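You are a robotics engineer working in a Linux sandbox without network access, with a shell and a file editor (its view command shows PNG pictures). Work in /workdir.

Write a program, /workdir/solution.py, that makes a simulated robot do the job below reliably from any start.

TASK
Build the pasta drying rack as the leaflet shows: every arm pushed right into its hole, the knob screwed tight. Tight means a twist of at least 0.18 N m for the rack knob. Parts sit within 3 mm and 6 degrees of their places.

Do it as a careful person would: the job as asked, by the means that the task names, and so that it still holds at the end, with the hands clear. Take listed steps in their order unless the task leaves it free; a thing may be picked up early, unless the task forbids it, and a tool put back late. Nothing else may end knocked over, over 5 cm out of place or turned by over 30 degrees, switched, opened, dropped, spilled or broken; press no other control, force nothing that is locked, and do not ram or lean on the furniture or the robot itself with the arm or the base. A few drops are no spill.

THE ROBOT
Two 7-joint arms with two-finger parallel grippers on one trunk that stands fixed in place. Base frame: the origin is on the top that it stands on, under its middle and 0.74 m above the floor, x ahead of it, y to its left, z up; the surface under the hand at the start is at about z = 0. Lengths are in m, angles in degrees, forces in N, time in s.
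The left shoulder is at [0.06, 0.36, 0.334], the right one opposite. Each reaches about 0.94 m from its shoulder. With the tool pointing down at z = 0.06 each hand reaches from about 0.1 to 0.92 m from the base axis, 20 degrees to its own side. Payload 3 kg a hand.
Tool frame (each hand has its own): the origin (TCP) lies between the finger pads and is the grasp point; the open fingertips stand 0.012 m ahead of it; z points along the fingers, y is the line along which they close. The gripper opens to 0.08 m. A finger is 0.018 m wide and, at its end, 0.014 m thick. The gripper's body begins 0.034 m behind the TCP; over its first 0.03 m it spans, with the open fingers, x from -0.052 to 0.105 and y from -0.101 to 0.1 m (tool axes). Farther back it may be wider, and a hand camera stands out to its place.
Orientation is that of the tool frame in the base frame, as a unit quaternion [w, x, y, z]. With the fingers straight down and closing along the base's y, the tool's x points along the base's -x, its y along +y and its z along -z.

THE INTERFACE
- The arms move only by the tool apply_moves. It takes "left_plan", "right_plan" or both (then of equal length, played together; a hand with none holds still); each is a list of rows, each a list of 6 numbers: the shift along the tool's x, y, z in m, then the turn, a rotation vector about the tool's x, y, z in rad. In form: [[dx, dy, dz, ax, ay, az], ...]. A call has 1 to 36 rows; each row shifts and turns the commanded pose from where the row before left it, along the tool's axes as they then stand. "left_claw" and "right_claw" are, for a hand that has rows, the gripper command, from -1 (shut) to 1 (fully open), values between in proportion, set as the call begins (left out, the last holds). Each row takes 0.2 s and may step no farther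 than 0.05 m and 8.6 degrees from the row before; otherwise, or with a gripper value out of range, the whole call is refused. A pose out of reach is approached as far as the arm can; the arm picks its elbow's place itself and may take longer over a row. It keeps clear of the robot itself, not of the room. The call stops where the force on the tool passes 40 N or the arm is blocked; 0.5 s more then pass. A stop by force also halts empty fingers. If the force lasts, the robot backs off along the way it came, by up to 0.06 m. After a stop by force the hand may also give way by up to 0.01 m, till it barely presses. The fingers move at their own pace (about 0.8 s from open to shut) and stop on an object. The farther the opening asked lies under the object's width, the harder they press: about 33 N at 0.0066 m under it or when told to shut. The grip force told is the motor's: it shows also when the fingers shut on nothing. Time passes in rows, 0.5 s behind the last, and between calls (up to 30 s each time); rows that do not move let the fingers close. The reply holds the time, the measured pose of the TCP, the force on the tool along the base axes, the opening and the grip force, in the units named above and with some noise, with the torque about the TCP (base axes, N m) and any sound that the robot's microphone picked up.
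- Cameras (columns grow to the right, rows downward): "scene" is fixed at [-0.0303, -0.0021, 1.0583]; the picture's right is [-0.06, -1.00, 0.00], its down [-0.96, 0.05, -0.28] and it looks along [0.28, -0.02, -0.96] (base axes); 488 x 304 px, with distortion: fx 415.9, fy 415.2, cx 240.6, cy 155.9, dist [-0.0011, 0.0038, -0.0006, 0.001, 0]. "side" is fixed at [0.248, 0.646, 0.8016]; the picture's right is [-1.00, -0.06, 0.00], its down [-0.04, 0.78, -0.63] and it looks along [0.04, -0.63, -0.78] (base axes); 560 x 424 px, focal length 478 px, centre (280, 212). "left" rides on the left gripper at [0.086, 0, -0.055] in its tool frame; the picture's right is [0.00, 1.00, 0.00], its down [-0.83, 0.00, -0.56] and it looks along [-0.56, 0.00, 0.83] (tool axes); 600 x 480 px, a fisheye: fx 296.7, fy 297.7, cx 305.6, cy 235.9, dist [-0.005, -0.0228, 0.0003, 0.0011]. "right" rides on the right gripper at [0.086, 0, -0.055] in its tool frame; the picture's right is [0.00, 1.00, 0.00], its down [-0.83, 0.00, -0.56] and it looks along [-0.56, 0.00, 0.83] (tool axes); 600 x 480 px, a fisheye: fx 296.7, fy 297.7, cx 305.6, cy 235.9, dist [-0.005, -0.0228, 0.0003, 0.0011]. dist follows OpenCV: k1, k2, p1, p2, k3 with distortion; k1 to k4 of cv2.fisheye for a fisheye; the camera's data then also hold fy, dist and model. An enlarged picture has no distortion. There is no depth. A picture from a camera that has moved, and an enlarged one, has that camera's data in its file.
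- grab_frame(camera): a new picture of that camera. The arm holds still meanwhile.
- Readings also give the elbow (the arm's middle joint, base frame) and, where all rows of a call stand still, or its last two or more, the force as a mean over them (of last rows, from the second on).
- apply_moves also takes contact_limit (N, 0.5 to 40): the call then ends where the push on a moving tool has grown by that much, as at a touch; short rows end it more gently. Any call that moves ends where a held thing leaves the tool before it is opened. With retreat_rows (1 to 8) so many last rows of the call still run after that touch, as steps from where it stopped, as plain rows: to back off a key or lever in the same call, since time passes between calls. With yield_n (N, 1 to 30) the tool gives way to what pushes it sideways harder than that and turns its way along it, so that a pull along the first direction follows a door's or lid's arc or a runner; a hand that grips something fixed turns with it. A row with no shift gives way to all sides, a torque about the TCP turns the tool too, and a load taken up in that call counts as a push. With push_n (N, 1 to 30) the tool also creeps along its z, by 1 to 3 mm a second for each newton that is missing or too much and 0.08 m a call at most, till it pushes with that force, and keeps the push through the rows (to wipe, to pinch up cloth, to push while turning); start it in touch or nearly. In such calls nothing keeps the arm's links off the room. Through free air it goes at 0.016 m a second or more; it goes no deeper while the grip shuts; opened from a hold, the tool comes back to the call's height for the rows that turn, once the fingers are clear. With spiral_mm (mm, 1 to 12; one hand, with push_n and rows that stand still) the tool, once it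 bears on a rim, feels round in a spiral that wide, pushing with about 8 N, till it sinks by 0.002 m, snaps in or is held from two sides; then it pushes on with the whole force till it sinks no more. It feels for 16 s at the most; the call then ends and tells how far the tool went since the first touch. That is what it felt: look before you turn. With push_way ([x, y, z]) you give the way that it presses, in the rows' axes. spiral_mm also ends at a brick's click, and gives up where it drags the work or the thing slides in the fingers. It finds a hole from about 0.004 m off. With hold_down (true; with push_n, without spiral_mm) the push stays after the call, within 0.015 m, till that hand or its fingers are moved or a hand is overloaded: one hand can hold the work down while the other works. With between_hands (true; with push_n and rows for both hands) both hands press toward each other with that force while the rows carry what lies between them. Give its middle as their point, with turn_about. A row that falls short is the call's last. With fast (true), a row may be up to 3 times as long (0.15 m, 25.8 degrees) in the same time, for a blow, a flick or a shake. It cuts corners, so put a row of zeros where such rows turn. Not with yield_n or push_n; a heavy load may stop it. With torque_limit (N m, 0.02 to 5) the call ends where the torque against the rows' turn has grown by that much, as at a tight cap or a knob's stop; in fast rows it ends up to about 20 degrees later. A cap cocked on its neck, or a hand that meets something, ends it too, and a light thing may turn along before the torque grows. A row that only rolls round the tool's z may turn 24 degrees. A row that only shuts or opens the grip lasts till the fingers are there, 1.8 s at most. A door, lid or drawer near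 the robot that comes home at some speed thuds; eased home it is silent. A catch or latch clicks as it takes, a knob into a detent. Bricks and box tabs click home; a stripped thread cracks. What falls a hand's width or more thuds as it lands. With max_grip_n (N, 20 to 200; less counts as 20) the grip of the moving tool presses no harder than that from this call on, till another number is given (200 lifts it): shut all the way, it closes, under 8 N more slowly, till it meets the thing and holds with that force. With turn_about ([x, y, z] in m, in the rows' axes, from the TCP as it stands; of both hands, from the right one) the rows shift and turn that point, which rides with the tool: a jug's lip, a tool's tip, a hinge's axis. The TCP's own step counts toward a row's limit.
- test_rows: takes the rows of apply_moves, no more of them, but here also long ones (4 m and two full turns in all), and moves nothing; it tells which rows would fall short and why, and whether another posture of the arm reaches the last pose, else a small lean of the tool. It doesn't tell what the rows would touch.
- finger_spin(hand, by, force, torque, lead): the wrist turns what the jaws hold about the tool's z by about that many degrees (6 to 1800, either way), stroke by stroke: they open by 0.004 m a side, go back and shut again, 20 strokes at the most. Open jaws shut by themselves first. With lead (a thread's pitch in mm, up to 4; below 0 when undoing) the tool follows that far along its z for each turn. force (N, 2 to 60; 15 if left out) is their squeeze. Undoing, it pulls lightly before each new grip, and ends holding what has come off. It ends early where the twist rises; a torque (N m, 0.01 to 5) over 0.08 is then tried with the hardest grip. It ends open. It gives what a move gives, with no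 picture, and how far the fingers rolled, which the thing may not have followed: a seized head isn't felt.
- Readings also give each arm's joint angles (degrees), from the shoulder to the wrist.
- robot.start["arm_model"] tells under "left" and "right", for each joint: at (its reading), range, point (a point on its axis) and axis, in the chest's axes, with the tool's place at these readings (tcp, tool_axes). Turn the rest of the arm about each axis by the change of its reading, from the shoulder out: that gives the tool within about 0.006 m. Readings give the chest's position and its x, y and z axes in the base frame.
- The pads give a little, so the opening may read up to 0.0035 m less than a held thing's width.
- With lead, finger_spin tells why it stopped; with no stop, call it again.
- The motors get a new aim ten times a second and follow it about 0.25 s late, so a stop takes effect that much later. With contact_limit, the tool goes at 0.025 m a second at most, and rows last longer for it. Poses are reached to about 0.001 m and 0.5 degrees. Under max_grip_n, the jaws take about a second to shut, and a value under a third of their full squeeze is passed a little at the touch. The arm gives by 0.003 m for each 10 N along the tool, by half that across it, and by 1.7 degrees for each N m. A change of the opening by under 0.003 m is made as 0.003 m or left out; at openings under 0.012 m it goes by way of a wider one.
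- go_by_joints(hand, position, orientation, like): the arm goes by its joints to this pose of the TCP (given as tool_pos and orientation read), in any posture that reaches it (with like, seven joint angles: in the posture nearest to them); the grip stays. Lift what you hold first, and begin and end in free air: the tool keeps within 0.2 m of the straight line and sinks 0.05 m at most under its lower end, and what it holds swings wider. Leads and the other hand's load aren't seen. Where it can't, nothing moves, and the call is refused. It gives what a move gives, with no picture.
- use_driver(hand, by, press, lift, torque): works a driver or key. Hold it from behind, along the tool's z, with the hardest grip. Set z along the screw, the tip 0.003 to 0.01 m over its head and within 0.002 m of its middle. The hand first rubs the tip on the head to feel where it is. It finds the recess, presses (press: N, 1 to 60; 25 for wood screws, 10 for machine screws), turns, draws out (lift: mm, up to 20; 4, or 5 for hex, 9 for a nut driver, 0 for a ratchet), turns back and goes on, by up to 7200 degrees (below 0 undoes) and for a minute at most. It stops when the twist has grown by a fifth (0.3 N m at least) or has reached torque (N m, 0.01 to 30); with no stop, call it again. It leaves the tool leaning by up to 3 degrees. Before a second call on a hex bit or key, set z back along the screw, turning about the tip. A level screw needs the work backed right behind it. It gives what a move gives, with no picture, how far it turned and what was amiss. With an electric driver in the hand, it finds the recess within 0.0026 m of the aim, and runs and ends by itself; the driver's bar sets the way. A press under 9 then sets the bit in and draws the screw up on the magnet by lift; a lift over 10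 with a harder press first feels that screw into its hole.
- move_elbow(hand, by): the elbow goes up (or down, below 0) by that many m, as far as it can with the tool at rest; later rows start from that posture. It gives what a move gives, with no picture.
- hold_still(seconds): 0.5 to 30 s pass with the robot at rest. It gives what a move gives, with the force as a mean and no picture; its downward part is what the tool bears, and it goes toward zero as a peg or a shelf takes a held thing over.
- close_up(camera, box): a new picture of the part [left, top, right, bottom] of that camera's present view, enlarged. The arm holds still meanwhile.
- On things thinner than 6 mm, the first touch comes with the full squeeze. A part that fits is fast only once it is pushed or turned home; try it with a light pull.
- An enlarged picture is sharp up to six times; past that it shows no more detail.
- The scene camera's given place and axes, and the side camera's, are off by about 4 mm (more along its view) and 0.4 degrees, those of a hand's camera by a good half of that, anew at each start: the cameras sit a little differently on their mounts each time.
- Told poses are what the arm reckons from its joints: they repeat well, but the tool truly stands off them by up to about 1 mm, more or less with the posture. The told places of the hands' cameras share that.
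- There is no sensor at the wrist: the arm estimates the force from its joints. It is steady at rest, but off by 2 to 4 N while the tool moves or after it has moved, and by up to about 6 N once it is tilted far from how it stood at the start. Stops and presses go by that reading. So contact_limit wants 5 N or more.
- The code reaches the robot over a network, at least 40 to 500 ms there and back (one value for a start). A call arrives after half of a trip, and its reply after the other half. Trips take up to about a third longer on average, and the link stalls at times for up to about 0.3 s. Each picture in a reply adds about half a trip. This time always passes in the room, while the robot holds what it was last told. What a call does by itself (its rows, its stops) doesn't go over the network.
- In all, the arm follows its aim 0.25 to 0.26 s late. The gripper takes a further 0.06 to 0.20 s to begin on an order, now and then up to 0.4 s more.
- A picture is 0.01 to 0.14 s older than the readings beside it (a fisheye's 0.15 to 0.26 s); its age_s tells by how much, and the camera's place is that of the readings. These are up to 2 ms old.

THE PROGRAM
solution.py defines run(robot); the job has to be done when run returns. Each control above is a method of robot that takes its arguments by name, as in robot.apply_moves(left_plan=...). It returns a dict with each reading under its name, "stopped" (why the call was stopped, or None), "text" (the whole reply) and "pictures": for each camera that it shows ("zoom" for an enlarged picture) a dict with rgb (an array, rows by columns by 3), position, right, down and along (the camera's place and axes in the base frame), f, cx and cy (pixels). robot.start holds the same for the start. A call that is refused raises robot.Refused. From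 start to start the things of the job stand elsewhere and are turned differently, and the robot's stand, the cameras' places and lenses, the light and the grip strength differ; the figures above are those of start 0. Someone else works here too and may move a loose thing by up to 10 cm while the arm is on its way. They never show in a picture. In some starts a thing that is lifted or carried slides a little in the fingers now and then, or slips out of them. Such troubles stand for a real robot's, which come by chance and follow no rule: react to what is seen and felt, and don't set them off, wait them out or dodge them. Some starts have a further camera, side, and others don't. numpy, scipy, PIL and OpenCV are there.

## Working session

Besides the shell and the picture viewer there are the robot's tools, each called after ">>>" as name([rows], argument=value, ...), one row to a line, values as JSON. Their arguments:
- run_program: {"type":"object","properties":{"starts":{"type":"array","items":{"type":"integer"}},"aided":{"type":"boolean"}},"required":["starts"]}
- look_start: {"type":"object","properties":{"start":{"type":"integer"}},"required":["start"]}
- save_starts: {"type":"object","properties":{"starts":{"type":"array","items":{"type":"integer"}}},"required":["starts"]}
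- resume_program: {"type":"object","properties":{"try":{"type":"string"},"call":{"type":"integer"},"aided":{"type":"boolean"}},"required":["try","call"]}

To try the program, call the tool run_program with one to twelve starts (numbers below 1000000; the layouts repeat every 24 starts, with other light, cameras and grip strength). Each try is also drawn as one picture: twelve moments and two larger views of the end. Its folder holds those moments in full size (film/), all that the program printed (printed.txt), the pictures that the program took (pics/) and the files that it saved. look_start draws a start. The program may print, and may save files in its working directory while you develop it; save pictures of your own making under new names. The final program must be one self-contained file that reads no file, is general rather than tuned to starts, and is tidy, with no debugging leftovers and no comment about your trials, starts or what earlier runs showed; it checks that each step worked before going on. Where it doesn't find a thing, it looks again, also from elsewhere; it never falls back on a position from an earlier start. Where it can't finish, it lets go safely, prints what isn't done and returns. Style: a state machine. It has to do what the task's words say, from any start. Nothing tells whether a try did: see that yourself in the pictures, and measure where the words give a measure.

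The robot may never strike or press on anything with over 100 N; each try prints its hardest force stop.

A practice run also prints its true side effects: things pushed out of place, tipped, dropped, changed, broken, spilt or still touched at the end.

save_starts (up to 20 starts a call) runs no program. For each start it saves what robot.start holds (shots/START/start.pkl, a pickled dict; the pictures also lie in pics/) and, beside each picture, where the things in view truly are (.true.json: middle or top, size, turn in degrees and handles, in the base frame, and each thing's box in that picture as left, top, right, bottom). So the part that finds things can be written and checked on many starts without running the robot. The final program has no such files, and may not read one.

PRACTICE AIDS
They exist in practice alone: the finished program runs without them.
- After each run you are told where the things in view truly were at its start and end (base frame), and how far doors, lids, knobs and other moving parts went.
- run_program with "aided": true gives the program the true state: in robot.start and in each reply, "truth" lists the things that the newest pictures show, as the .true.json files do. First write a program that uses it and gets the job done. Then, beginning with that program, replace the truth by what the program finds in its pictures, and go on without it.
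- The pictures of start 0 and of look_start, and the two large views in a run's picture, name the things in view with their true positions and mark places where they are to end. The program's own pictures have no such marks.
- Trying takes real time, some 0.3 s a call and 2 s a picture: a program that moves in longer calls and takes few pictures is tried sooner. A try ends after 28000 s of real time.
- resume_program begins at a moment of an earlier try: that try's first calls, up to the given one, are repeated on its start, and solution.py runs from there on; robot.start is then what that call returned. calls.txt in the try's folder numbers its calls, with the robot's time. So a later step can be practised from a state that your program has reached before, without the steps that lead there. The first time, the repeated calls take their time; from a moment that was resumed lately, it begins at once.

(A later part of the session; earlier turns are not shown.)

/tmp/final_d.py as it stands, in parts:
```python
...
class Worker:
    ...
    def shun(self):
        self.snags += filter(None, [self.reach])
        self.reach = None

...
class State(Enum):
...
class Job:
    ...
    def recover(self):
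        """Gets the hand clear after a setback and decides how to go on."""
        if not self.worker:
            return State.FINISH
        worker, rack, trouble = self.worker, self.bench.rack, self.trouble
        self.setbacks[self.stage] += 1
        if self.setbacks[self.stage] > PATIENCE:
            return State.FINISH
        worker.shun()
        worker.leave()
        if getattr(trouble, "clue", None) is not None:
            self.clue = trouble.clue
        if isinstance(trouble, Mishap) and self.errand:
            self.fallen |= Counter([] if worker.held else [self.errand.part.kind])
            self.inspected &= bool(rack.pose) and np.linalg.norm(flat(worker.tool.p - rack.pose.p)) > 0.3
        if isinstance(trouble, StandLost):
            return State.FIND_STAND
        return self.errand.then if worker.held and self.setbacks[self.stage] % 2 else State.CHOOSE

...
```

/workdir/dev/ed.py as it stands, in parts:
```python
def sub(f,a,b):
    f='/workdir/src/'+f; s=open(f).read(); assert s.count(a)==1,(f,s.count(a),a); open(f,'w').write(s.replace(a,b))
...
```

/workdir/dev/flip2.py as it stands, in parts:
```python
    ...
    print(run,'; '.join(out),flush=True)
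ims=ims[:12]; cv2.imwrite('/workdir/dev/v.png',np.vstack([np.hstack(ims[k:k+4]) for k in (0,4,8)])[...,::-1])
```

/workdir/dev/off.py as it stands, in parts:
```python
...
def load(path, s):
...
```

>>> run_program(starts=[108,113,114,115,116,117,120,121,125,129,130,131])

```text
start 108: the program ran to its end; ended at 1300 s after 718 calls; force stops 0; side effects: none; picture: runs/062_start108/film.png
truly, at the start (base frame, m): pasta rack stand middle [0.293, -0.047, 0.141], turned -93.0 degrees; green rack hub middle [0.143, 0.197, 0.013], turned -53.0 degrees; rack arm middle [0.39, 0.34, 0.024], turned 0.0 degrees; rack arm middle [0.408, -0.238, 0.024], turned -3.0 degrees; rack arm middle [0.39, 0.3, 0.024], turned 0.0 degrees; rack arm middle [0.405, -0.278, 0.024], turned -3.0 degrees; rack spacer middle [0.24, -0.341, 0.019], turned -170.0 degrees; white rack hub middle [0.248, 0.33, 0.021], turned -60.0 degrees; rack arm middle [0.39, 0.26, 0.024], turned 0.0 degrees; rack arm middle [0.403, -0.318, 0.024], turned -3.0 degrees; rack arm middle [0.39, 0.22, 0.024], turned 0.0 degrees; rack arm middle [0.401, -0.358, 0.024], turned -3.0 degrees; rack spacer middle [0.254, -0.172, 0.011], turned 105.0 degrees; red rack hub middle [0.045, 0.126, 0.013], turned 30.0 degrees; rack arm middle [0.39, 0.18, 0.024], turned 0.0 degrees; rack arm middle [0.398, -0.398, 0.024], turned -3.0 degrees
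truly, at the end (base frame, m): pasta rack stand middle [0.293, -0.047, 0.141], turned -92.0 degrees; green rack hub middle [0.294, -0.048, 0.163], turned -92.0 degrees; rack arm middle [0.22, -0.001, 0.256], turned 148.0 degrees; rack arm middle [0.29, -0.135, 0.159], turned 87.0 degrees; rack arm middle [0.247, -0.121, 0.256], turned 58.0 degrees; rack arm middle [0.207, -0.045, 0.159], turned 178.0 degrees; rack spacer middle [0.293, -0.048, 0.187], turned -173.0 degrees; white rack hub middle [0.293, -0.047, 0.211], turned -62.0 degrees; rack arm middle [0.332, -0.125, 0.208], turned 117.0 degrees; rack arm middle [0.215, -0.087, 0.208], turned 27.0 degrees; rack arm middle [0.253, 0.03, 0.208], turned -63.0 degrees; rack arm middle [0.37, -0.007, 0.208], turned -152.0 degrees; rack spacer middle [0.293, -0.048, 0.235], turned 102.0 degrees; red rack hub middle [0.293, -0.048, 0.259], turned 148.0 degrees; rack arm middle [0.297, 0.039, 0.16], turned 88.0 degrees; rack arm middle [0.366, -0.095, 0.256], turned 147.0 degrees
The rack is built.

start 113: the program ran to its end; ended at 1119 s after 678 calls; force stops 0; side effects: none; picture: runs/062_start113/film.png
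truly, at the start (base frame, m): pasta rack stand middle [0.282, 0.076, 0.141], turned -169.0 degrees; green rack hub middle [0.248, 0.25, 0.021], turned -90.0 degrees; rack arm middle [0.39, 0.44, 0.024], turned 0.0 degrees; rack arm middle [0.39, -0.125, 0.024], turned 0.0 degrees; rack arm middle [0.39, 0.4, 0.024], turned 0.0 degrees; rack arm middle [0.39, -0.165, 0.024], turned 0.0 degrees; rack spacer middle [0.228, -0.139, 0.019], turned 33.0 degrees; white rack hub middle [0.248, 0.43, 0.021], turned -60.0 degrees; rack arm middle [0.39, 0.36, 0.024], turned 0.0 degrees; rack arm middle [0.39, -0.205, 0.024], turned 0.0 degrees; rack arm middle [0.39, 0.32, 0.024], turned 0.0 degrees; rack arm middle [0.39, -0.245, 0.024], turned 0.0 degrees; rack spacer middle [0.241, -0.065, 0.011], turned -142.0 degrees; red rack hub middle [0.106, 0.201, 0.013], turned 137.0 degrees; rack arm middle [0.39, 0.28, 0.024], turned 0.0 degrees; rack arm middle [0.39, -0.285, 0.024], turned 0.0 degrees
truly, at the end (base frame, m): pasta rack stand middle [0.304, 0.08, 0.141], turned -169.0 degrees; green rack hub middle [0.304, 0.081, 0.163], turned -169.0 degrees; rack arm middle [0.332, 0.163, 0.256], turned -108.0 degrees; rack arm middle [0.219, 0.065, 0.16], turned -170.0 degrees; rack arm middle [0.223, 0.11, 0.256], turned -20.0 degrees; rack arm middle [0.362, 0.014, 0.208], turned 131.0 degrees; rack spacer middle [0.304, 0.08, 0.235], turned 57.0 degrees; white rack hub middle [0.305, 0.08, 0.211], turned -139.0 degrees; rack arm middle [0.238, 0.024, 0.208], turned -140.0 degrees; rack arm middle [0.371, 0.137, 0.208], turned -139.0 degrees; rack arm middle [0.389, 0.097, 0.16], turned -169.0 degrees; rack arm middle [0.248, 0.146, 0.208], turned -49.0 degrees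; rack spacer middle [0.305, 0.08, 0.187], turned -132.0 degrees; red rack hub middle [0.305, 0.081, 0.259], turned -109.0 degrees; rack arm middle [0.32, -0.005, 0.16], turned -80.0 degrees; rack arm middle [0.387, 0.053, 0.256], turned -18.0 degrees
The rack is built.

start 114: the program ran to its end; ended at 1223 s after 730 calls; force stops 0; side effects: none; picture: runs/062_start114/film.png
truly, at the start (base frame, m): pasta rack stand middle [0.219, 0.002, 0.141], turned 86.0 degrees; green rack hub middle [0.205, 0.148, 0.019], turned 176.0 degrees; rack arm middle [0.39, 0.39, 0.024], turned 0.0 degrees; rack arm middle [0.384, -0.174, 0.024], turned -5.0 degrees; rack arm middle [0.39, 0.35, 0.024], turned 0.0 degrees; rack arm middle [0.381, -0.214, 0.024], turned -5.0 degrees; rack spacer middle [0.241, -0.262, 0.019], turned -64.0 degrees; white rack hub middle [0.12, 0.173, 0.013], turned 150.0 degrees; rack arm middle [0.39, 0.31, 0.024], turned 0.0 degrees; rack arm middle [0.378, -0.254, 0.024], turned -5.0 degrees; rack arm middle [0.39, 0.27, 0.024], turned 0.0 degrees; rack arm middle [0.374, -0.294, 0.024], turned -5.0 degrees; rack spacer middle [0.429, -0.132, 0.016], turned -85.0 degrees; red rack hub middle [0.248, 0.29, 0.021], turned -30.0 degrees; rack arm middle [0.39, 0.23, 0.024], turned 0.0 degrees; rack arm middle [0.371, -0.334, 0.024], turned -5.0 degrees
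truly, at the end (base frame, m): pasta rack stand middle [0.219, 0.003, 0.141], turned 86.0 degrees; green rack hub middle [0.219, 0.003, 0.163], turned 176.0 degrees; rack arm middle [0.29, -0.047, 0.256], turned 145.0 degrees; rack arm middle [0.227, 0.09, 0.16], turned -95.0 degrees; rack arm middle [0.147, 0.053, 0.256], turned -35.0 degrees; rack arm middle [0.212, -0.084, 0.16], turned -95.0 degrees; rack spacer middle [0.219, 0.003, 0.235], turned 37.0 degrees; white rack hub middle [0.219, 0.003, 0.211], turned -65.0 degrees; rack arm middle [0.297, 0.04, 0.208], turned -154.0 degrees; rack arm middle [0.14, -0.035, 0.208], turned 26.0 degrees; rack arm middle [0.181, 0.081, 0.208], turned -64.0 degrees; rack arm middle [0.256, -0.076, 0.208], turned 115.0 degrees; rack spacer middle [0.218, 0.002, 0.187], turned -78.0 degrees; red rack hub middle [0.219, 0.003, 0.259], turned -35.0 degrees; rack arm middle [0.133, 0.01, 0.16], turned 175.0 degrees; rack arm middle [0.169, -0.069, 0.256], turned 56.0 degrees
The rack is built.

start 115: the program ran to its end; ended at 1364 s after 721 calls; force stops 0; side effects: none; picture: runs/062_start115/film.png
truly, at the start (base frame, m): pasta rack stand middle [0.29, -0.016, 0.141], turned -179.0 degrees; green rack hub middle [0.146, 0.134, 0.013], turned 118.0 degrees; rack arm middle [0.39, 0.34, 0.024], turned 0.0 degrees; rack arm middle [0.396, -0.234, 0.024], turned 2.0 degrees; rack arm middle [0.39, 0.3, 0.024], turned 0.0 degrees; rack arm middle [0.397, -0.273, 0.024], turned 2.0 degrees; rack spacer middle [0.251, -0.23, 0.019], turned -111.0 degrees; white rack hub middle [0.248, 0.33, 0.021], turned -60.0 degrees; rack arm middle [0.39, 0.26, 0.024], turned 0.0 degrees; rack arm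 middle [0.398, -0.313, 0.024], turned 2.0 degrees; rack arm middle [0.39, 0.22, 0.024], turned 0.0 degrees; rack arm middle [0.4, -0.353, 0.024], turned 2.0 degrees; rack spacer middle [0.361, -0.192, 0.016], turned 17.0 degrees; red rack hub middle [0.248, 0.24, 0.021], turned -30.0 degrees; rack arm middle [0.39, 0.18, 0.024], turned 0.0 degrees; rack arm middle [0.401, -0.393, 0.024], turned 2.0 degrees
truly, at the end (base frame, m): pasta rack stand middle [0.289, -0.017, 0.141], turned -179.0 degrees; green rack hub middle [0.289, -0.017, 0.163], turned 91.0 degrees; rack arm middle [0.365, -0.061, 0.256], turned 150.0 degrees; rack arm middle [0.202, -0.017, 0.16], turned 0.0 degrees; rack arm middle [0.333, -0.092, 0.208], turned 120.0 degrees; rack arm middle [0.214, -0.06, 0.208], turned 30.0 degrees; rack spacer middle [0.29, -0.017, 0.235], turned -96.0 degrees; white rack hub middle [0.289, -0.017, 0.211], turned -60.0 degrees; rack arm middle [0.246, 0.059, 0.208], turned -61.0 degrees; rack arm middle [0.364, 0.027, 0.208], turned -150.0 degrees; rack arm middle [0.376, -0.014, 0.16], turned -178.0 degrees; rack arm middle [0.247, -0.093, 0.256], turned 60.0 degrees; rack spacer middle [0.289, -0.017, 0.187], turned 34.0 degrees; red rack hub middle [0.29, -0.017, 0.259], turned -30.0 degrees; rack arm middle [0.291, -0.104, 0.16], turned -89.0 degrees; rack arm middle [0.215, 0.027, 0.256], turned -31.0 degrees
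The rack is built.

start 116: the program ran to its end; ended at 1210 s after 687 calls; force stops 0; side effects: none; picture: runs/062_start116/film.png
truly, at the start (base frame, m): pasta rack stand middle [0.312, -0.118, 0.141], turned -86.0 degrees; green rack hub middle [0.133, 0.035, 0.013], turned -153.0 degrees; rack arm middle [0.39, 0.24, 0.024], turned 0.0 degrees; rack arm middle [0.39, -0.325, 0.024], turned 0.0 degrees; rack arm middle [0.39, 0.2, 0.024], turned 0.0 degrees; rack arm middle [0.39, -0.365, 0.024], turned 0.0 degrees; rack spacer middle [0.244, -0.265, 0.011], turned 102.0 degrees; white rack hub middle [0.246, 0.056, 0.021], turned 46.0 degrees; rack arm middle [0.39, 0.16, 0.024], turned 0.0 degrees; rack arm middle [0.39, -0.405, 0.024], turned 0.0 degrees; rack arm middle [0.39, 0.12, 0.024], turned 0.0 degrees; rack arm middle [0.39, -0.445, 0.024], turned 0.0 degrees; rack spacer middle [0.258, -0.371, 0.019], turned 91.0 degrees; red rack hub middle [0.094, 0.181, 0.013], turned 134.0 degrees; rack arm middle [0.39, 0.08, 0.024], turned 0.0 degrees; rack arm middle [0.39, -0.485, 0.024], turned 0.0 degrees
truly, at the end (base frame, m): pasta rack stand middle [0.365, -0.119, 0.141], turned -86.0 degrees; green rack hub middle [0.365, -0.119, 0.163], turned -176.0 degrees; rack arm middle [0.405, -0.042, 0.256], turned -117.0 degrees; rack arm middle [0.36, -0.033, 0.159], turned -87.0 degrees; rack arm middle [0.317, -0.047, 0.208], turned 124.0 degrees; rack arm middle [0.288, -0.081, 0.256], turned 154.0 degrees; rack spacer middle [0.365, -0.119, 0.187], turned 154.0 degrees; white rack hub middle [0.366, -0.119, 0.211], turned 34.0 degrees; rack arm middle [0.414, -0.191, 0.208], turned 124.0 degrees; rack arm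 middle [0.438, -0.071, 0.208], turned 34.0 degrees; rack arm middle [0.452, -0.114, 0.16], turned 4.0 degrees; rack arm middle [0.294, -0.168, 0.208], turned 34.0 degrees; rack spacer middle [0.366, -0.119, 0.235], turned 94.0 degrees; red rack hub middle [0.366, -0.119, 0.259], turned 153.0 degrees; rack arm middle [0.37, -0.206, 0.16], turned 93.0 degrees; rack arm middle [0.327, -0.198, 0.256], turned 64.0 degrees
The rack is built.

start 117: the program ran to its end; ended at 1239 s after 701 calls; force stops 0; side effects: none; picture: runs/062_start117/film.png
truly, at the start (base frame, m): pasta rack stand middle [0.311, -0.127, 0.141], turned -85.0 degrees; green rack hub middle [0.131, 0.033, 0.013], turned 36.0 degrees; rack arm middle [0.39, 0.24, 0.024], turned 0.0 degrees; rack arm middle [0.39, -0.325, 0.024], turned 0.0 degrees; rack arm middle [0.39, 0.2, 0.024], turned 0.0 degrees; rack arm middle [0.39, -0.365, 0.024], turned 0.0 degrees; rack spacer middle [0.279, -0.262, 0.011], turned 162.0 degrees; white rack hub middle [0.248, 0.23, 0.021], turned -60.0 degrees; rack arm middle [0.39, 0.16, 0.024], turned 0.0 degrees; rack arm middle [0.39, -0.405, 0.024], turned 0.0 degrees; rack arm middle [0.39, 0.12, 0.024], turned 0.0 degrees; rack arm middle [0.39, -0.445, 0.024], turned 0.0 degrees; rack spacer middle [0.449, -0.261, 0.011], turned 139.0 degrees; red rack hub middle [0.153, 0.18, 0.013], turned 8.0 degrees; rack arm middle [0.39, 0.08, 0.024], turned 0.0 degrees; rack arm middle [0.39, -0.485, 0.024], turned 0.0 degrees
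truly, at the end (base frame, m): pasta rack stand middle [0.335, -0.098, 0.141], turned -85.0 degrees; green rack hub middle [0.334, -0.098, 0.163], turned 5.0 degrees; rack arm middle [0.264, -0.148, 0.208], turned 35.0 degrees; rack arm middle [0.342, -0.185, 0.16], turned 95.0 degrees; rack arm middle [0.285, -0.027, 0.208], turned 125.0 degrees; rack arm middle [0.406, -0.048, 0.208], turned 35.0 degrees; rack spacer middle [0.334, -0.098, 0.235], turned 167.0 degrees; white rack hub middle [0.335, -0.098, 0.211], turned -145.0 degrees; rack arm middle [0.385, -0.169, 0.208], turned 125.0 degrees; rack arm middle [0.414, -0.136, 0.256], turned 154.0 degrees; rack arm middle [0.326, -0.012, 0.16], turned 95.0 degrees; rack arm middle [0.298, -0.177, 0.256], turned 65.0 degrees; rack spacer middle [0.335, -0.098, 0.187], turned 159.0 degrees; red rack hub middle [0.335, -0.098, 0.259], turned -25.0 degrees; rack arm middle [0.421, -0.09, 0.16], turned -175.0 degrees; rack arm middle [0.256, -0.062, 0.256], turned -25.0 degrees
The rack is built.

start 120: the program ran to its end; ended at 1228 s after 734 calls; force stops 0; side effects: none; picture: runs/062_start120/film.png
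truly, at the start (base frame, m): pasta rack stand middle [0.226, -0.043, 0.141], turned 176.0 degrees; green rack hub middle [0.029, 0.1, 0.013], turned -106.0 degrees; rack arm middle [0.34, 0.34, 0.024], turned 0.0 degrees; rack arm middle [0.334, -0.232, 0.024], turned 1.0 degrees; rack arm middle [0.34, 0.3, 0.024], turned 0.0 degrees; rack arm middle [0.334, -0.272, 0.024], turned 1.0 degrees; rack spacer middle [0.214, -0.2, 0.019], turned -124.0 degrees; white rack hub middle [0.198, 0.33, 0.021], turned -60.0 degrees; rack arm middle [0.34, 0.26, 0.024], turned 0.0 degrees; rack arm middle [0.335, -0.312, 0.024], turned 1.0 degrees; rack arm middle [0.34, 0.22, 0.024], turned 0.0 degrees; rack arm middle [0.335, -0.352, 0.024], turned 1.0 degrees; rack spacer middle [0.303, -0.169, 0.011], turned 6.0 degrees; red rack hub middle [0.198, 0.24, 0.021], turned -30.0 degrees; rack arm middle [0.34, 0.18, 0.024], turned 0.0 degrees; rack arm middle [0.336, -0.392, 0.024], turned 1.0 degrees
truly, at the end (base frame, m): pasta rack stand middle [0.289, -0.046, 0.141], turned 176.0 degrees; green rack hub middle [0.288, -0.046, 0.163], turned -4.0 degrees; rack arm middle [0.216, 0.002, 0.256], turned 147.0 degrees; rack arm middle [0.283, -0.133, 0.159], turned -94.0 degrees; rack arm middle [0.241, -0.119, 0.256], turned 57.0 degrees; rack arm middle [0.202, -0.04, 0.16], turned 176.0 degrees; rack spacer middle [0.289, -0.046, 0.187], turned -139.0 degrees; white rack hub middle [0.288, -0.046, 0.211], turned -64.0 degrees; rack arm middle [0.327, -0.124, 0.208], turned 116.0 degrees; rack arm middle [0.21, -0.084, 0.208], turned -154.0 degrees; rack arm middle [0.249, 0.032, 0.208], turned 117.0 degrees; rack arm middle [0.366, -0.008, 0.208], turned 26.0 degrees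; rack spacer middle [0.288, -0.046, 0.235], turned 2.0 degrees; red rack hub middle [0.288, -0.046, 0.259], turned -124.0 degrees; rack arm middle [0.375, -0.051, 0.16], turned -4.0 degrees; rack arm middle [0.361, -0.094, 0.256], turned 147.0 degrees
The rack is built.

start 121: the program ran to its end; ended at 1292 s after 700 calls; force stops 0; side effects: none; picture: runs/062_start121/film.png
truly, at the start (base frame, m): pasta rack stand middle [0.29, 0.015, 0.141], turned -90.0 degrees; green rack hub middle [0.162, 0.157, 0.013], turned -41.0 degrees; rack arm middle [0.39, 0.39, 0.024], turned 0.0 degrees; rack arm middle [0.39, -0.175, 0.024], turned 0.0 degrees; rack arm middle [0.39, 0.35, 0.024], turned 0.0 degrees; rack arm middle [0.39, -0.215, 0.024], turned 0.0 degrees; rack spacer middle [0.396, -0.11, 0.011], turned -122.0 degrees; white rack hub middle [0.067, 0.207, 0.013], turned -83.0 degrees; rack arm middle [0.39, 0.31, 0.024], turned 0.0 degrees; rack arm middle [0.39, -0.255, 0.024], turned 0.0 degrees; rack arm middle [0.39, 0.27, 0.024], turned 0.0 degrees; rack arm middle [0.39, -0.295, 0.024], turned 0.0 degrees; rack spacer middle [0.314, -0.129, 0.016], turned -91.0 degrees; red rack hub middle [0.213, 0.354, 0.021], turned 72.0 degrees; rack arm middle [0.39, 0.23, 0.024], turned 0.0 degrees; rack arm middle [0.39, -0.335, 0.024], turned 0.0 degrees
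truly, at the end (base frame, m): pasta rack stand middle [0.29, 0.015, 0.141], turned -90.0 degrees; green rack hub middle [0.289, 0.015, 0.163], turned -90.0 degrees; rack arm middle [0.214, 0.059, 0.256], turned -30.0 degrees; rack arm middle [0.29, 0.102, 0.159], turned 90.0 degrees; rack arm middle [0.246, -0.06, 0.256], turned 60.0 degrees; rack arm middle [0.376, 0.014, 0.159], turned 180.0 degrees; rack spacer middle [0.289, 0.015, 0.187], turned -120.0 degrees; white rack hub middle [0.289, 0.015, 0.211], turned -60.0 degrees; rack arm middle [0.332, -0.061, 0.208], turned 119.0 degrees; rack arm middle [0.214, -0.028, 0.208], turned 30.0 degrees; rack arm middle [0.246, 0.09, 0.208], turned 120.0 degrees; rack arm middle [0.365, 0.058, 0.208], turned -150.0 degrees; rack spacer middle [0.29, 0.016, 0.235], turned 24.0 degrees; red rack hub middle [0.289, 0.015, 0.259], turned 60.0 degrees; rack arm middle [0.203, 0.015, 0.16], turned 0.0 degrees; rack arm middle [0.333, 0.091, 0.256], turned -120.0 degrees
The rack is built.

start 125: the program ran to its end; ended at 1234 s after 692 calls; force stops 0; side effects: none; picture: runs/062_start125/film.png
truly, at the start (base frame, m): pasta rack stand middle [0.334, -0.051, 0.141], turned -120.0 degrees; green rack hub middle [0.057, 0.129, 0.013], turned -69.0 degrees; rack arm middle [0.39, 0.34, 0.024], turned 0.0 degrees; rack arm middle [0.368, -0.223, 0.024], turned 3.0 degrees; rack arm middle [0.39, 0.3, 0.024], turned 0.0 degrees; rack arm middle [0.37, -0.263, 0.024], turned 3.0 degrees; rack spacer middle [0.216, -0.231, 0.019], turned 72.0 degrees; white rack hub middle [0.248, 0.33, 0.021], turned -60.0 degrees; rack arm middle [0.39, 0.26, 0.024], turned 0.0 degrees; rack arm middle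 [0.373, -0.303, 0.024], turned 3.0 degrees; rack arm middle [0.39, 0.22, 0.024], turned 0.0 degrees; rack arm middle [0.375, -0.343, 0.024], turned 3.0 degrees; rack spacer middle [0.262, -0.35, 0.019], turned 154.0 degrees; red rack hub middle [0.245, 0.203, 0.021], turned 88.0 degrees; rack arm middle [0.39, 0.18, 0.024], turned 0.0 degrees; rack arm middle [0.378, -0.383, 0.024], turned 3.0 degrees
truly, at the end (base frame, m): pasta rack stand middle [0.335, -0.051, 0.141], turned -120.0 degrees; green rack hub middle [0.334, -0.051, 0.163], turned -120.0 degrees; rack arm middle [0.291, 0.024, 0.256], turned 120.0 degrees; rack arm middle [0.292, -0.127, 0.16], turned 61.0 degrees; rack arm middle [0.26, -0.096, 0.256], turned -149.0 degrees; rack arm middle [0.259, -0.009, 0.16], turned -29.0 degrees; rack spacer middle [0.335, -0.051, 0.235], turned 46.0 degrees; white rack hub middle [0.334, -0.051, 0.211], turned -90.0 degrees; rack arm middle [0.421, -0.052, 0.208], turned 180.0 degrees; rack arm middle [0.335, 0.036, 0.208], turned 90.0 degrees; rack arm middle [0.334, -0.138, 0.208], turned 90.0 degrees; rack arm middle [0.248, -0.051, 0.208], turned 180.0 degrees; rack spacer middle [0.335, -0.051, 0.187], turned 134.0 degrees; red rack hub middle [0.335, -0.052, 0.259], turned 30.0 degrees; rack arm middle [0.377, 0.024, 0.16], turned -120.0 degrees; rack arm middle [0.379, -0.127, 0.256], turned 120.0 degrees
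The rack is built.

start 129: the program ran to its end; ended at 1305 s after 669 calls; force stops 0; side effects: none; picture: runs/062_start129/film.png
truly, at the start (base frame, m): pasta rack stand middle [0.338, -0.043, 0.141], turned -92.0 degrees; green rack hub middle [0.243, 0.258, 0.021], turned 10.0 degrees; rack arm middle [0.39, 0.34, 0.024], turned 0.0 degrees; rack arm middle [0.389, -0.229, 0.024], turned 0.0 degrees; rack arm middle [0.39, 0.3, 0.024], turned 0.0 degrees; rack arm middle [0.39, -0.269, 0.024], turned 0.0 degrees; rack spacer middle [0.29, -0.167, 0.011], turned 13.0 degrees; white rack hub middle [0.13, 0.183, 0.013], turned -67.0 degrees; rack arm middle [0.39, 0.26, 0.024], turned 0.0 degrees; rack arm middle [0.39, -0.309, 0.024], turned 0.0 degrees; rack arm middle [0.39, 0.22, 0.024], turned 0.0 degrees; rack arm middle [0.39, -0.349, 0.024], turned 0.0 degrees; rack spacer middle [0.226, -0.314, 0.019], turned -70.0 degrees; red rack hub middle [0.244, 0.356, 0.021], turned 105.0 degrees; rack arm middle [0.39, 0.18, 0.024], turned 0.0 degrees; rack arm middle [0.39, -0.389, 0.024], turned 0.0 degrees
truly, at the end (base frame, m): pasta rack stand middle [0.338, -0.043, 0.141], turned -92.0 degrees; green rack hub middle [0.338, -0.044, 0.163], turned -2.0 degrees; rack arm middle [0.384, 0.031, 0.256], turned 59.0 degrees; rack arm middle [0.335, -0.13, 0.16], turned -92.0 degrees; rack arm middle [0.292, -0.117, 0.256], turned -122.0 degrees; rack arm middle [0.262, -0.084, 0.208], turned -152.0 degrees; rack spacer middle [0.338, -0.044, 0.235], turned 27.0 degrees; white rack hub middle [0.338, -0.044, 0.211], turned -62.0 degrees; rack arm middle [0.415, -0.003, 0.208], turned 28.0 degrees; rack arm middle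 [0.379, -0.121, 0.208], turned -62.0 degrees; rack arm middle [0.425, -0.046, 0.16], turned 178.0 degrees; rack arm middle [0.298, 0.033, 0.208], turned -62.0 degrees; rack spacer middle [0.338, -0.043, 0.187], turned -28.0 degrees; red rack hub middle [0.338, -0.043, 0.259], turned 148.0 degrees; rack arm middle [0.251, -0.041, 0.16], turned 178.0 degrees; rack arm middle [0.412, -0.09, 0.256], turned 147.0 degrees
The rack is built.

start 130: the program ran to its end; ended at 1146 s after 670 calls; force stops 0; side effects: none; picture: runs/062_start130/film.png
truly, at the start (base frame, m): pasta rack stand middle [0.254, -0.003, 0.141], turned -93.0 degrees; green rack hub middle [0.253, 0.191, 0.021], turned 71.0 degrees; rack arm middle [0.4, 0.344, 0.024], turned 0.0 degrees; rack arm middle [0.391, -0.229, 0.024], turned 0.0 degrees; rack arm middle [0.4, 0.304, 0.024], turned 0.0 degrees; rack arm middle [0.391, -0.269, 0.024], turned 0.0 degrees; rack spacer middle [0.233, -0.165, 0.011], turned 43.0 degrees; white rack hub middle [0.101, 0.151, 0.013], turned -93.0 degrees; rack arm middle [0.4, 0.264, 0.024], turned 0.0 degrees; rack arm middle [0.391, -0.309, 0.024], turned 0.0 degrees; rack arm middle [0.401, 0.224, 0.024], turned 0.0 degrees; rack arm middle [0.391, -0.349, 0.024], turned 0.0 degrees; rack spacer middle [0.251, -0.33, 0.019], turned -90.0 degrees; red rack hub middle [0.226, 0.304, 0.021], turned 56.0 degrees; rack arm middle [0.401, 0.184, 0.024], turned 0.0 degrees; rack arm middle [0.392, -0.389, 0.024], turned 0.0 degrees
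truly, at the end (base frame, m): pasta rack stand middle [0.254, -0.003, 0.141], turned -93.0 degrees; green rack hub middle [0.254, -0.003, 0.163], turned 87.0 degrees; rack arm middle [0.181, 0.044, 0.256], turned -33.0 degrees; rack arm middle [0.341, -0.008, 0.16], turned 177.0 degrees; rack arm middle [0.332, 0.035, 0.208], turned -154.0 degrees; rack arm middle [0.176, -0.043, 0.208], turned 27.0 degrees; rack spacer middle [0.254, -0.002, 0.235], turned 40.0 degrees; white rack hub middle [0.254, -0.004, 0.211], turned -63.0 degrees; rack arm middle [0.293, -0.081, 0.208], turned 116.0 degrees; rack arm middle [0.215, 0.074, 0.208], turned 116.0 degrees; rack arm middle [0.25, -0.09, 0.16], turned -93.0 degrees; rack arm middle [0.206, -0.075, 0.256], turned 56.0 degrees; rack spacer middle [0.254, -0.003, 0.187], turned -93.0 degrees; red rack hub middle [0.254, -0.003, 0.259], turned 57.0 degrees; rack arm middle [0.168, 0.003, 0.16], turned 176.0 degrees; rack arm middle [0.326, -0.052, 0.256], turned 146.0 degrees
The rack is built.

start 131: the program ran to its end; ended at 1241 s after 670 calls; force stops 0; side effects: none; picture: runs/062_start131/film.png
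truly, at the start (base frame, m): pasta rack stand middle [0.243, -0.102, 0.141], turned 152.0 degrees; green rack hub middle [0.113, 0.114, 0.013], turned 22.0 degrees; rack arm middle [0.39, 0.29, 0.024], turned 0.0 degrees; rack arm middle [0.39, -0.275, 0.024], turned 0.0 degrees; rack arm middle [0.39, 0.25, 0.024], turned 0.0 degrees; rack arm middle [0.39, -0.315, 0.024], turned 0.0 degrees; rack spacer middle [0.216, -0.299, 0.019], turned 122.0 degrees; white rack hub middle [0.248, 0.28, 0.021], turned -60.0 degrees; rack arm middle [0.39, 0.21, 0.024], turned 0.0 degrees; rack arm middle [0.39, -0.355, 0.024], turned 0.0 degrees; rack arm middle [0.39, 0.17, 0.024], turned 0.0 degrees; rack arm middle [0.39, -0.395, 0.024], turned 0.0 degrees; rack spacer middle [0.414, -0.214, 0.011], turned -124.0 degrees; red rack hub middle [0.221, 0.19, 0.021], turned -82.0 degrees; rack arm middle [0.39, 0.13, 0.024], turned 0.0 degrees; rack arm middle [0.39, -0.435, 0.024], turned 0.0 degrees
truly, at the end (base frame, m): pasta rack stand middle [0.289, -0.099, 0.141], turned 153.0 degrees; green rack hub middle [0.29, -0.099, 0.163], turned -28.0 degrees; rack arm middle [0.244, -0.026, 0.256], turned 122.0 degrees; rack arm middle [0.367, -0.139, 0.16], turned 153.0 degrees; rack arm middle [0.336, -0.174, 0.256], turned 121.0 degrees; rack arm middle [0.249, -0.176, 0.16], turned 62.0 degrees; rack spacer middle [0.289, -0.099, 0.235], turned 139.0 degrees; white rack hub middle [0.289, -0.099, 0.211], turned -88.0 degrees; rack arm middle [0.291, -0.186, 0.208], turned -89.0 degrees; rack arm middle [0.376, -0.096, 0.208], turned -178.0 degrees; rack arm middle [0.202, -0.102, 0.208], turned 2.0 degrees; rack arm middle [0.287, -0.012, 0.208], turned 91.0 degrees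; rack spacer middle [0.289, -0.098, 0.187], turned -77.0 degrees; red rack hub middle [0.289, -0.1, 0.259], turned -148.0 degrees; rack arm middle [0.213, -0.058, 0.16], turned 152.0 degrees; rack arm middle [0.216, -0.146, 0.256], turned 33.0 degrees
The rack is built.
```

```bash
cd /workdir && ls runs/062_start120 runs/062_start120/film | head -40; for d in runs/062_*; do echo $d $(grep -c finger_spin $d/calls.txt); done | tr '\n' ';'; grep finger_spin runs/062_start120/calls.txt | cut -c1-250
```

```text
runs/062_start120:
calls.txt
film
film.png
pics
printed.txt
solution.py

runs/062_start120/film:
00_0s.png
01_37s.png
02_86s.png
03_140s.png
04_201s.png
05_280s.png
06_433s.png
07_594s.png
08_736s.png
09_861s.png
10_1062s.png
11_1228s.png
runs/062_start108 4;runs/062_start113 4;runs/062_start114 4;runs/062_start115 4;runs/062_start116 4;runs/062_start117 4;runs/062_start120 4;runs/062_start121 4;runs/062_start125 4;runs/062_start129 4;runs/062_start130 4;runs/062_start131 4;689 1058.3 s finger_spin
697 1130.4 s finger_spin
700 1179.2 s finger_spin
703 1193.9 s finger_spin
```

View /workdir/runs/062_start120/film.png

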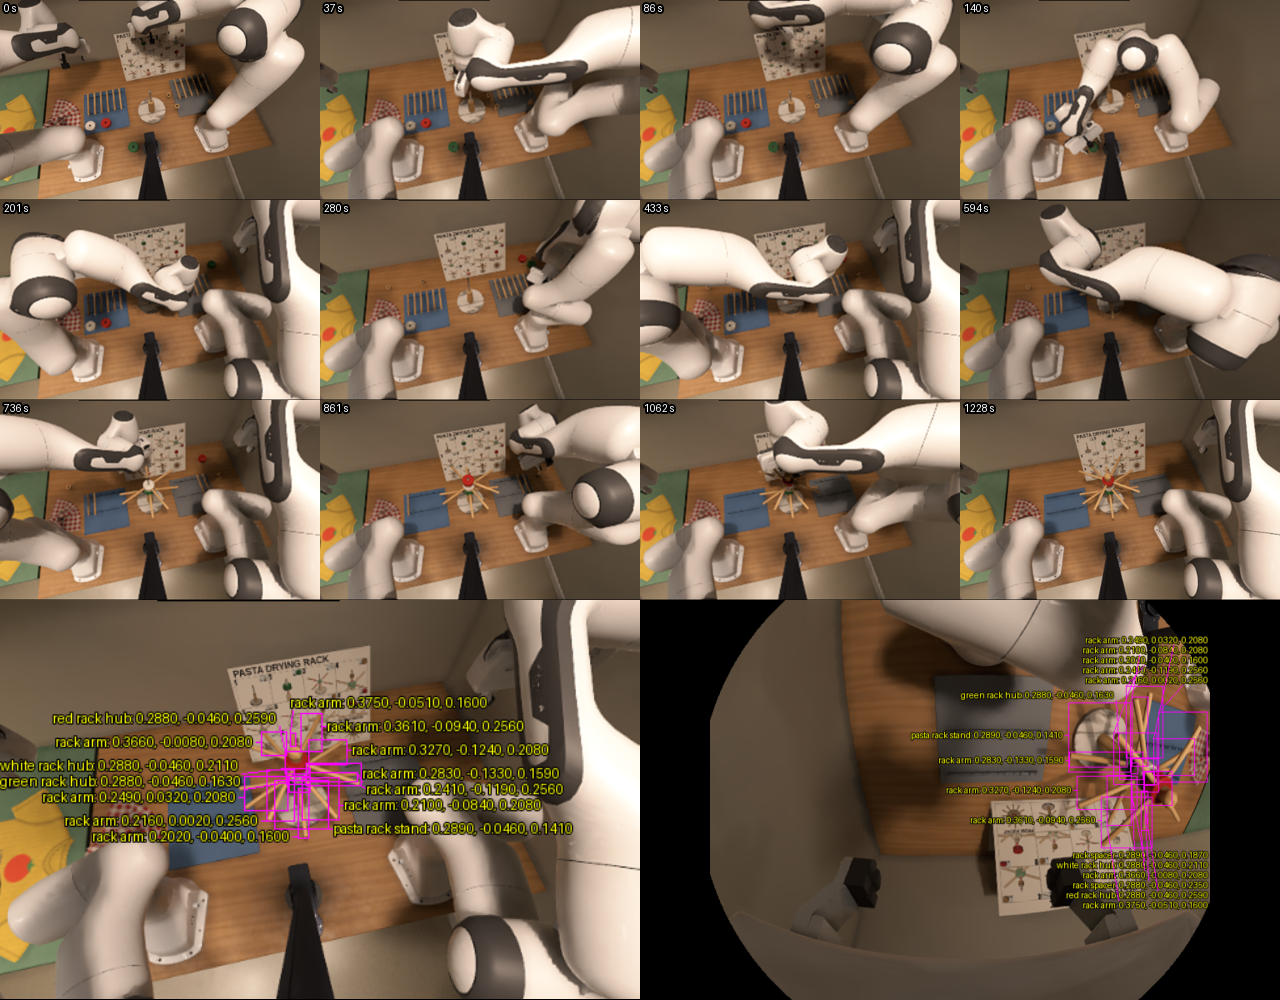

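```bash
cd /workdir && cat > dev/ends.py <<'P'
import glob, sys, cv2, numpy as np, json, os
tiles = []
for d in sorted(glob.glob(f'/workdir/runs/{sys.argv[1]}*')):
    f = sorted(glob.glob(d + '/film/11_*.png'))[0]; im = cv2.imread(f)
    hsv = im.astype(float); h, w = im.shape[:2]
    a = json.load(open(sorted(glob.glob(d + '/pics/*scene.json'))[0])) if glob.glob(d + '/pics/*scene.json') else None
    c = im[int(.08 * h):int(.72 * h), int(.28 * w):int(.28 * w) + int(.64 * h)]
    c = cv2.resize(c, (380, 380), interpolation=cv2.INTER_CUBIC); c = (255 * (c / 255.) ** 0.75).astype(np.uint8)
    cv2.putText(c, d.split('start')[1], (4, 20), 0, 0.7, (0, 255, 255), 2); tiles.append(c)
while len(tiles) % 4: tiles.append(tiles[0] * 0)
cv2.imwrite('/workdir/dev/v.png', np.vstack([np.hstack(tiles[i:i + 4]) for i in range(0, len(tiles), 4)]))
P
./py dev/ends.py 062
```

```text
(no output)
```

View /workdir/dev/v.png

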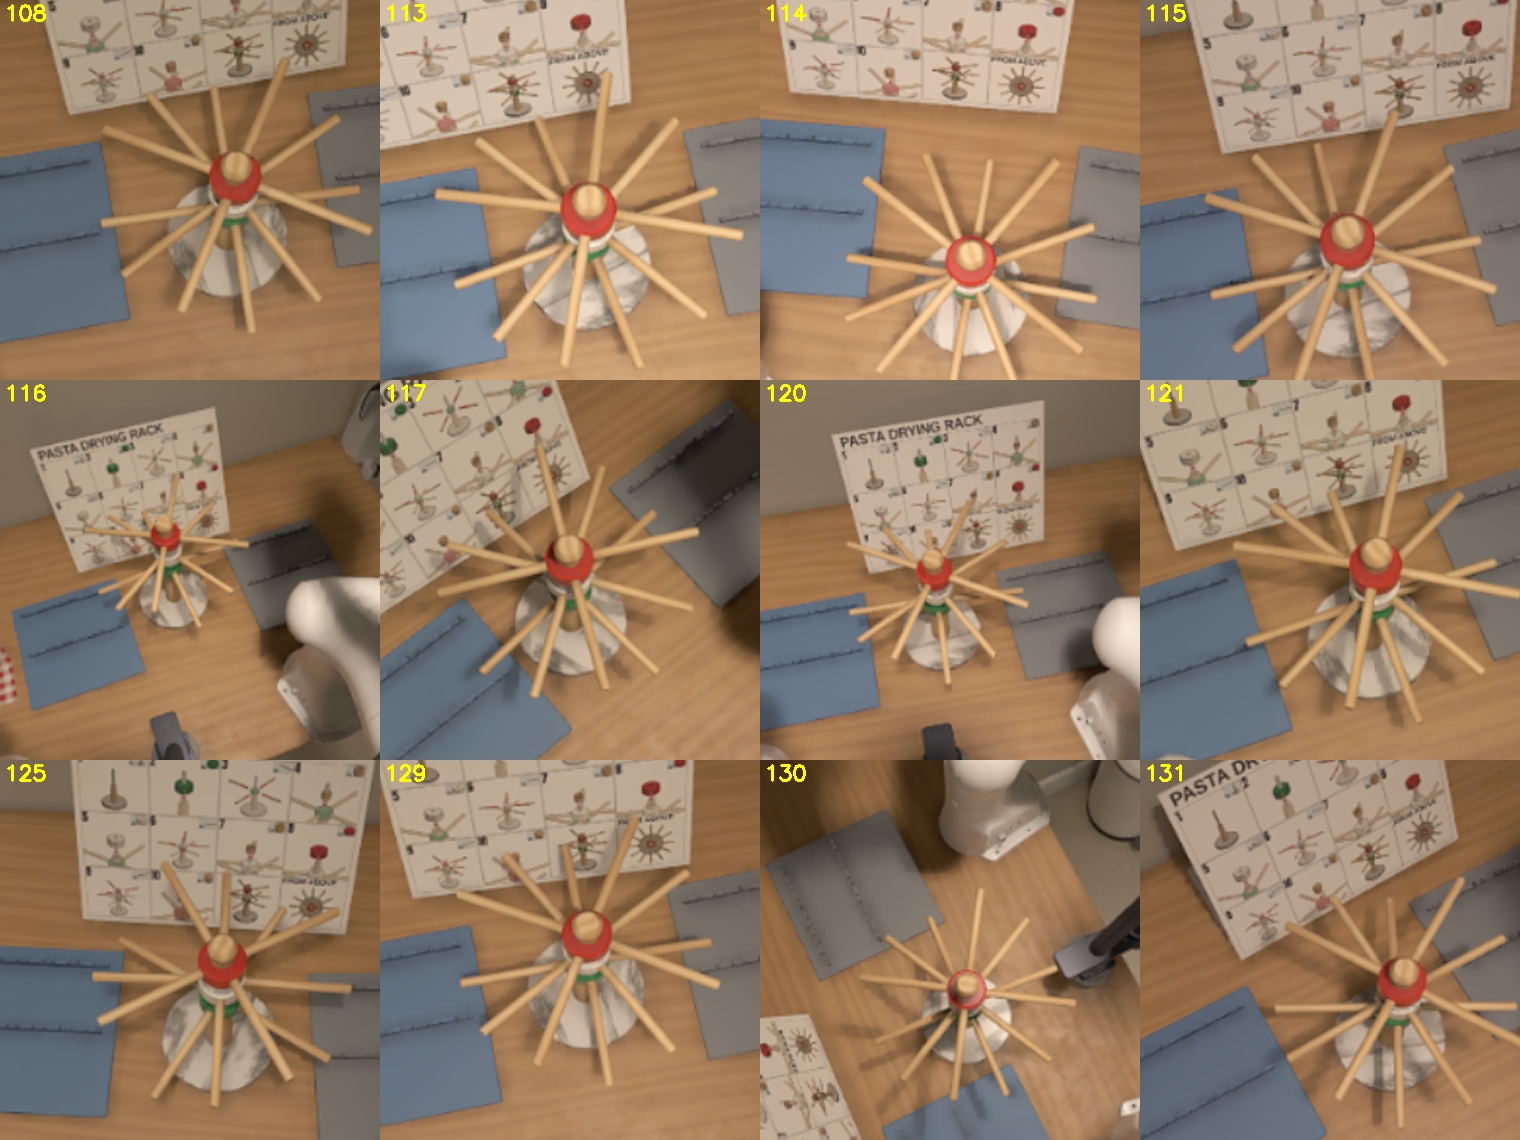

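```bash
cd /workdir && ./py - <<'P'
from ed import *
sub('90_job.py', '''            return State.FINISH
        worker.shun()
''', '''            return State.FINISH
        print(f"Recovering from a setback: {trouble}.")
        worker.shun()
''')
P
dev/build.sh && ./py dev/lint.py | grep -v "unused local\|unknown attr" | head; cp solution.py /tmp/final_e.py; diff /tmp/final_d.py /tmp/final_e.py; python3 -c "print([s%24 for s in [133,135,136,142,143,146,147,148,150,151,152,158]])"
```

```text
long lines []
2465a2466
>         print(f"Recovering from a setback: {trouble}.")
[13, 15, 16, 22, 23, 2, 3, 4, 6, 7, 8, 14]
```

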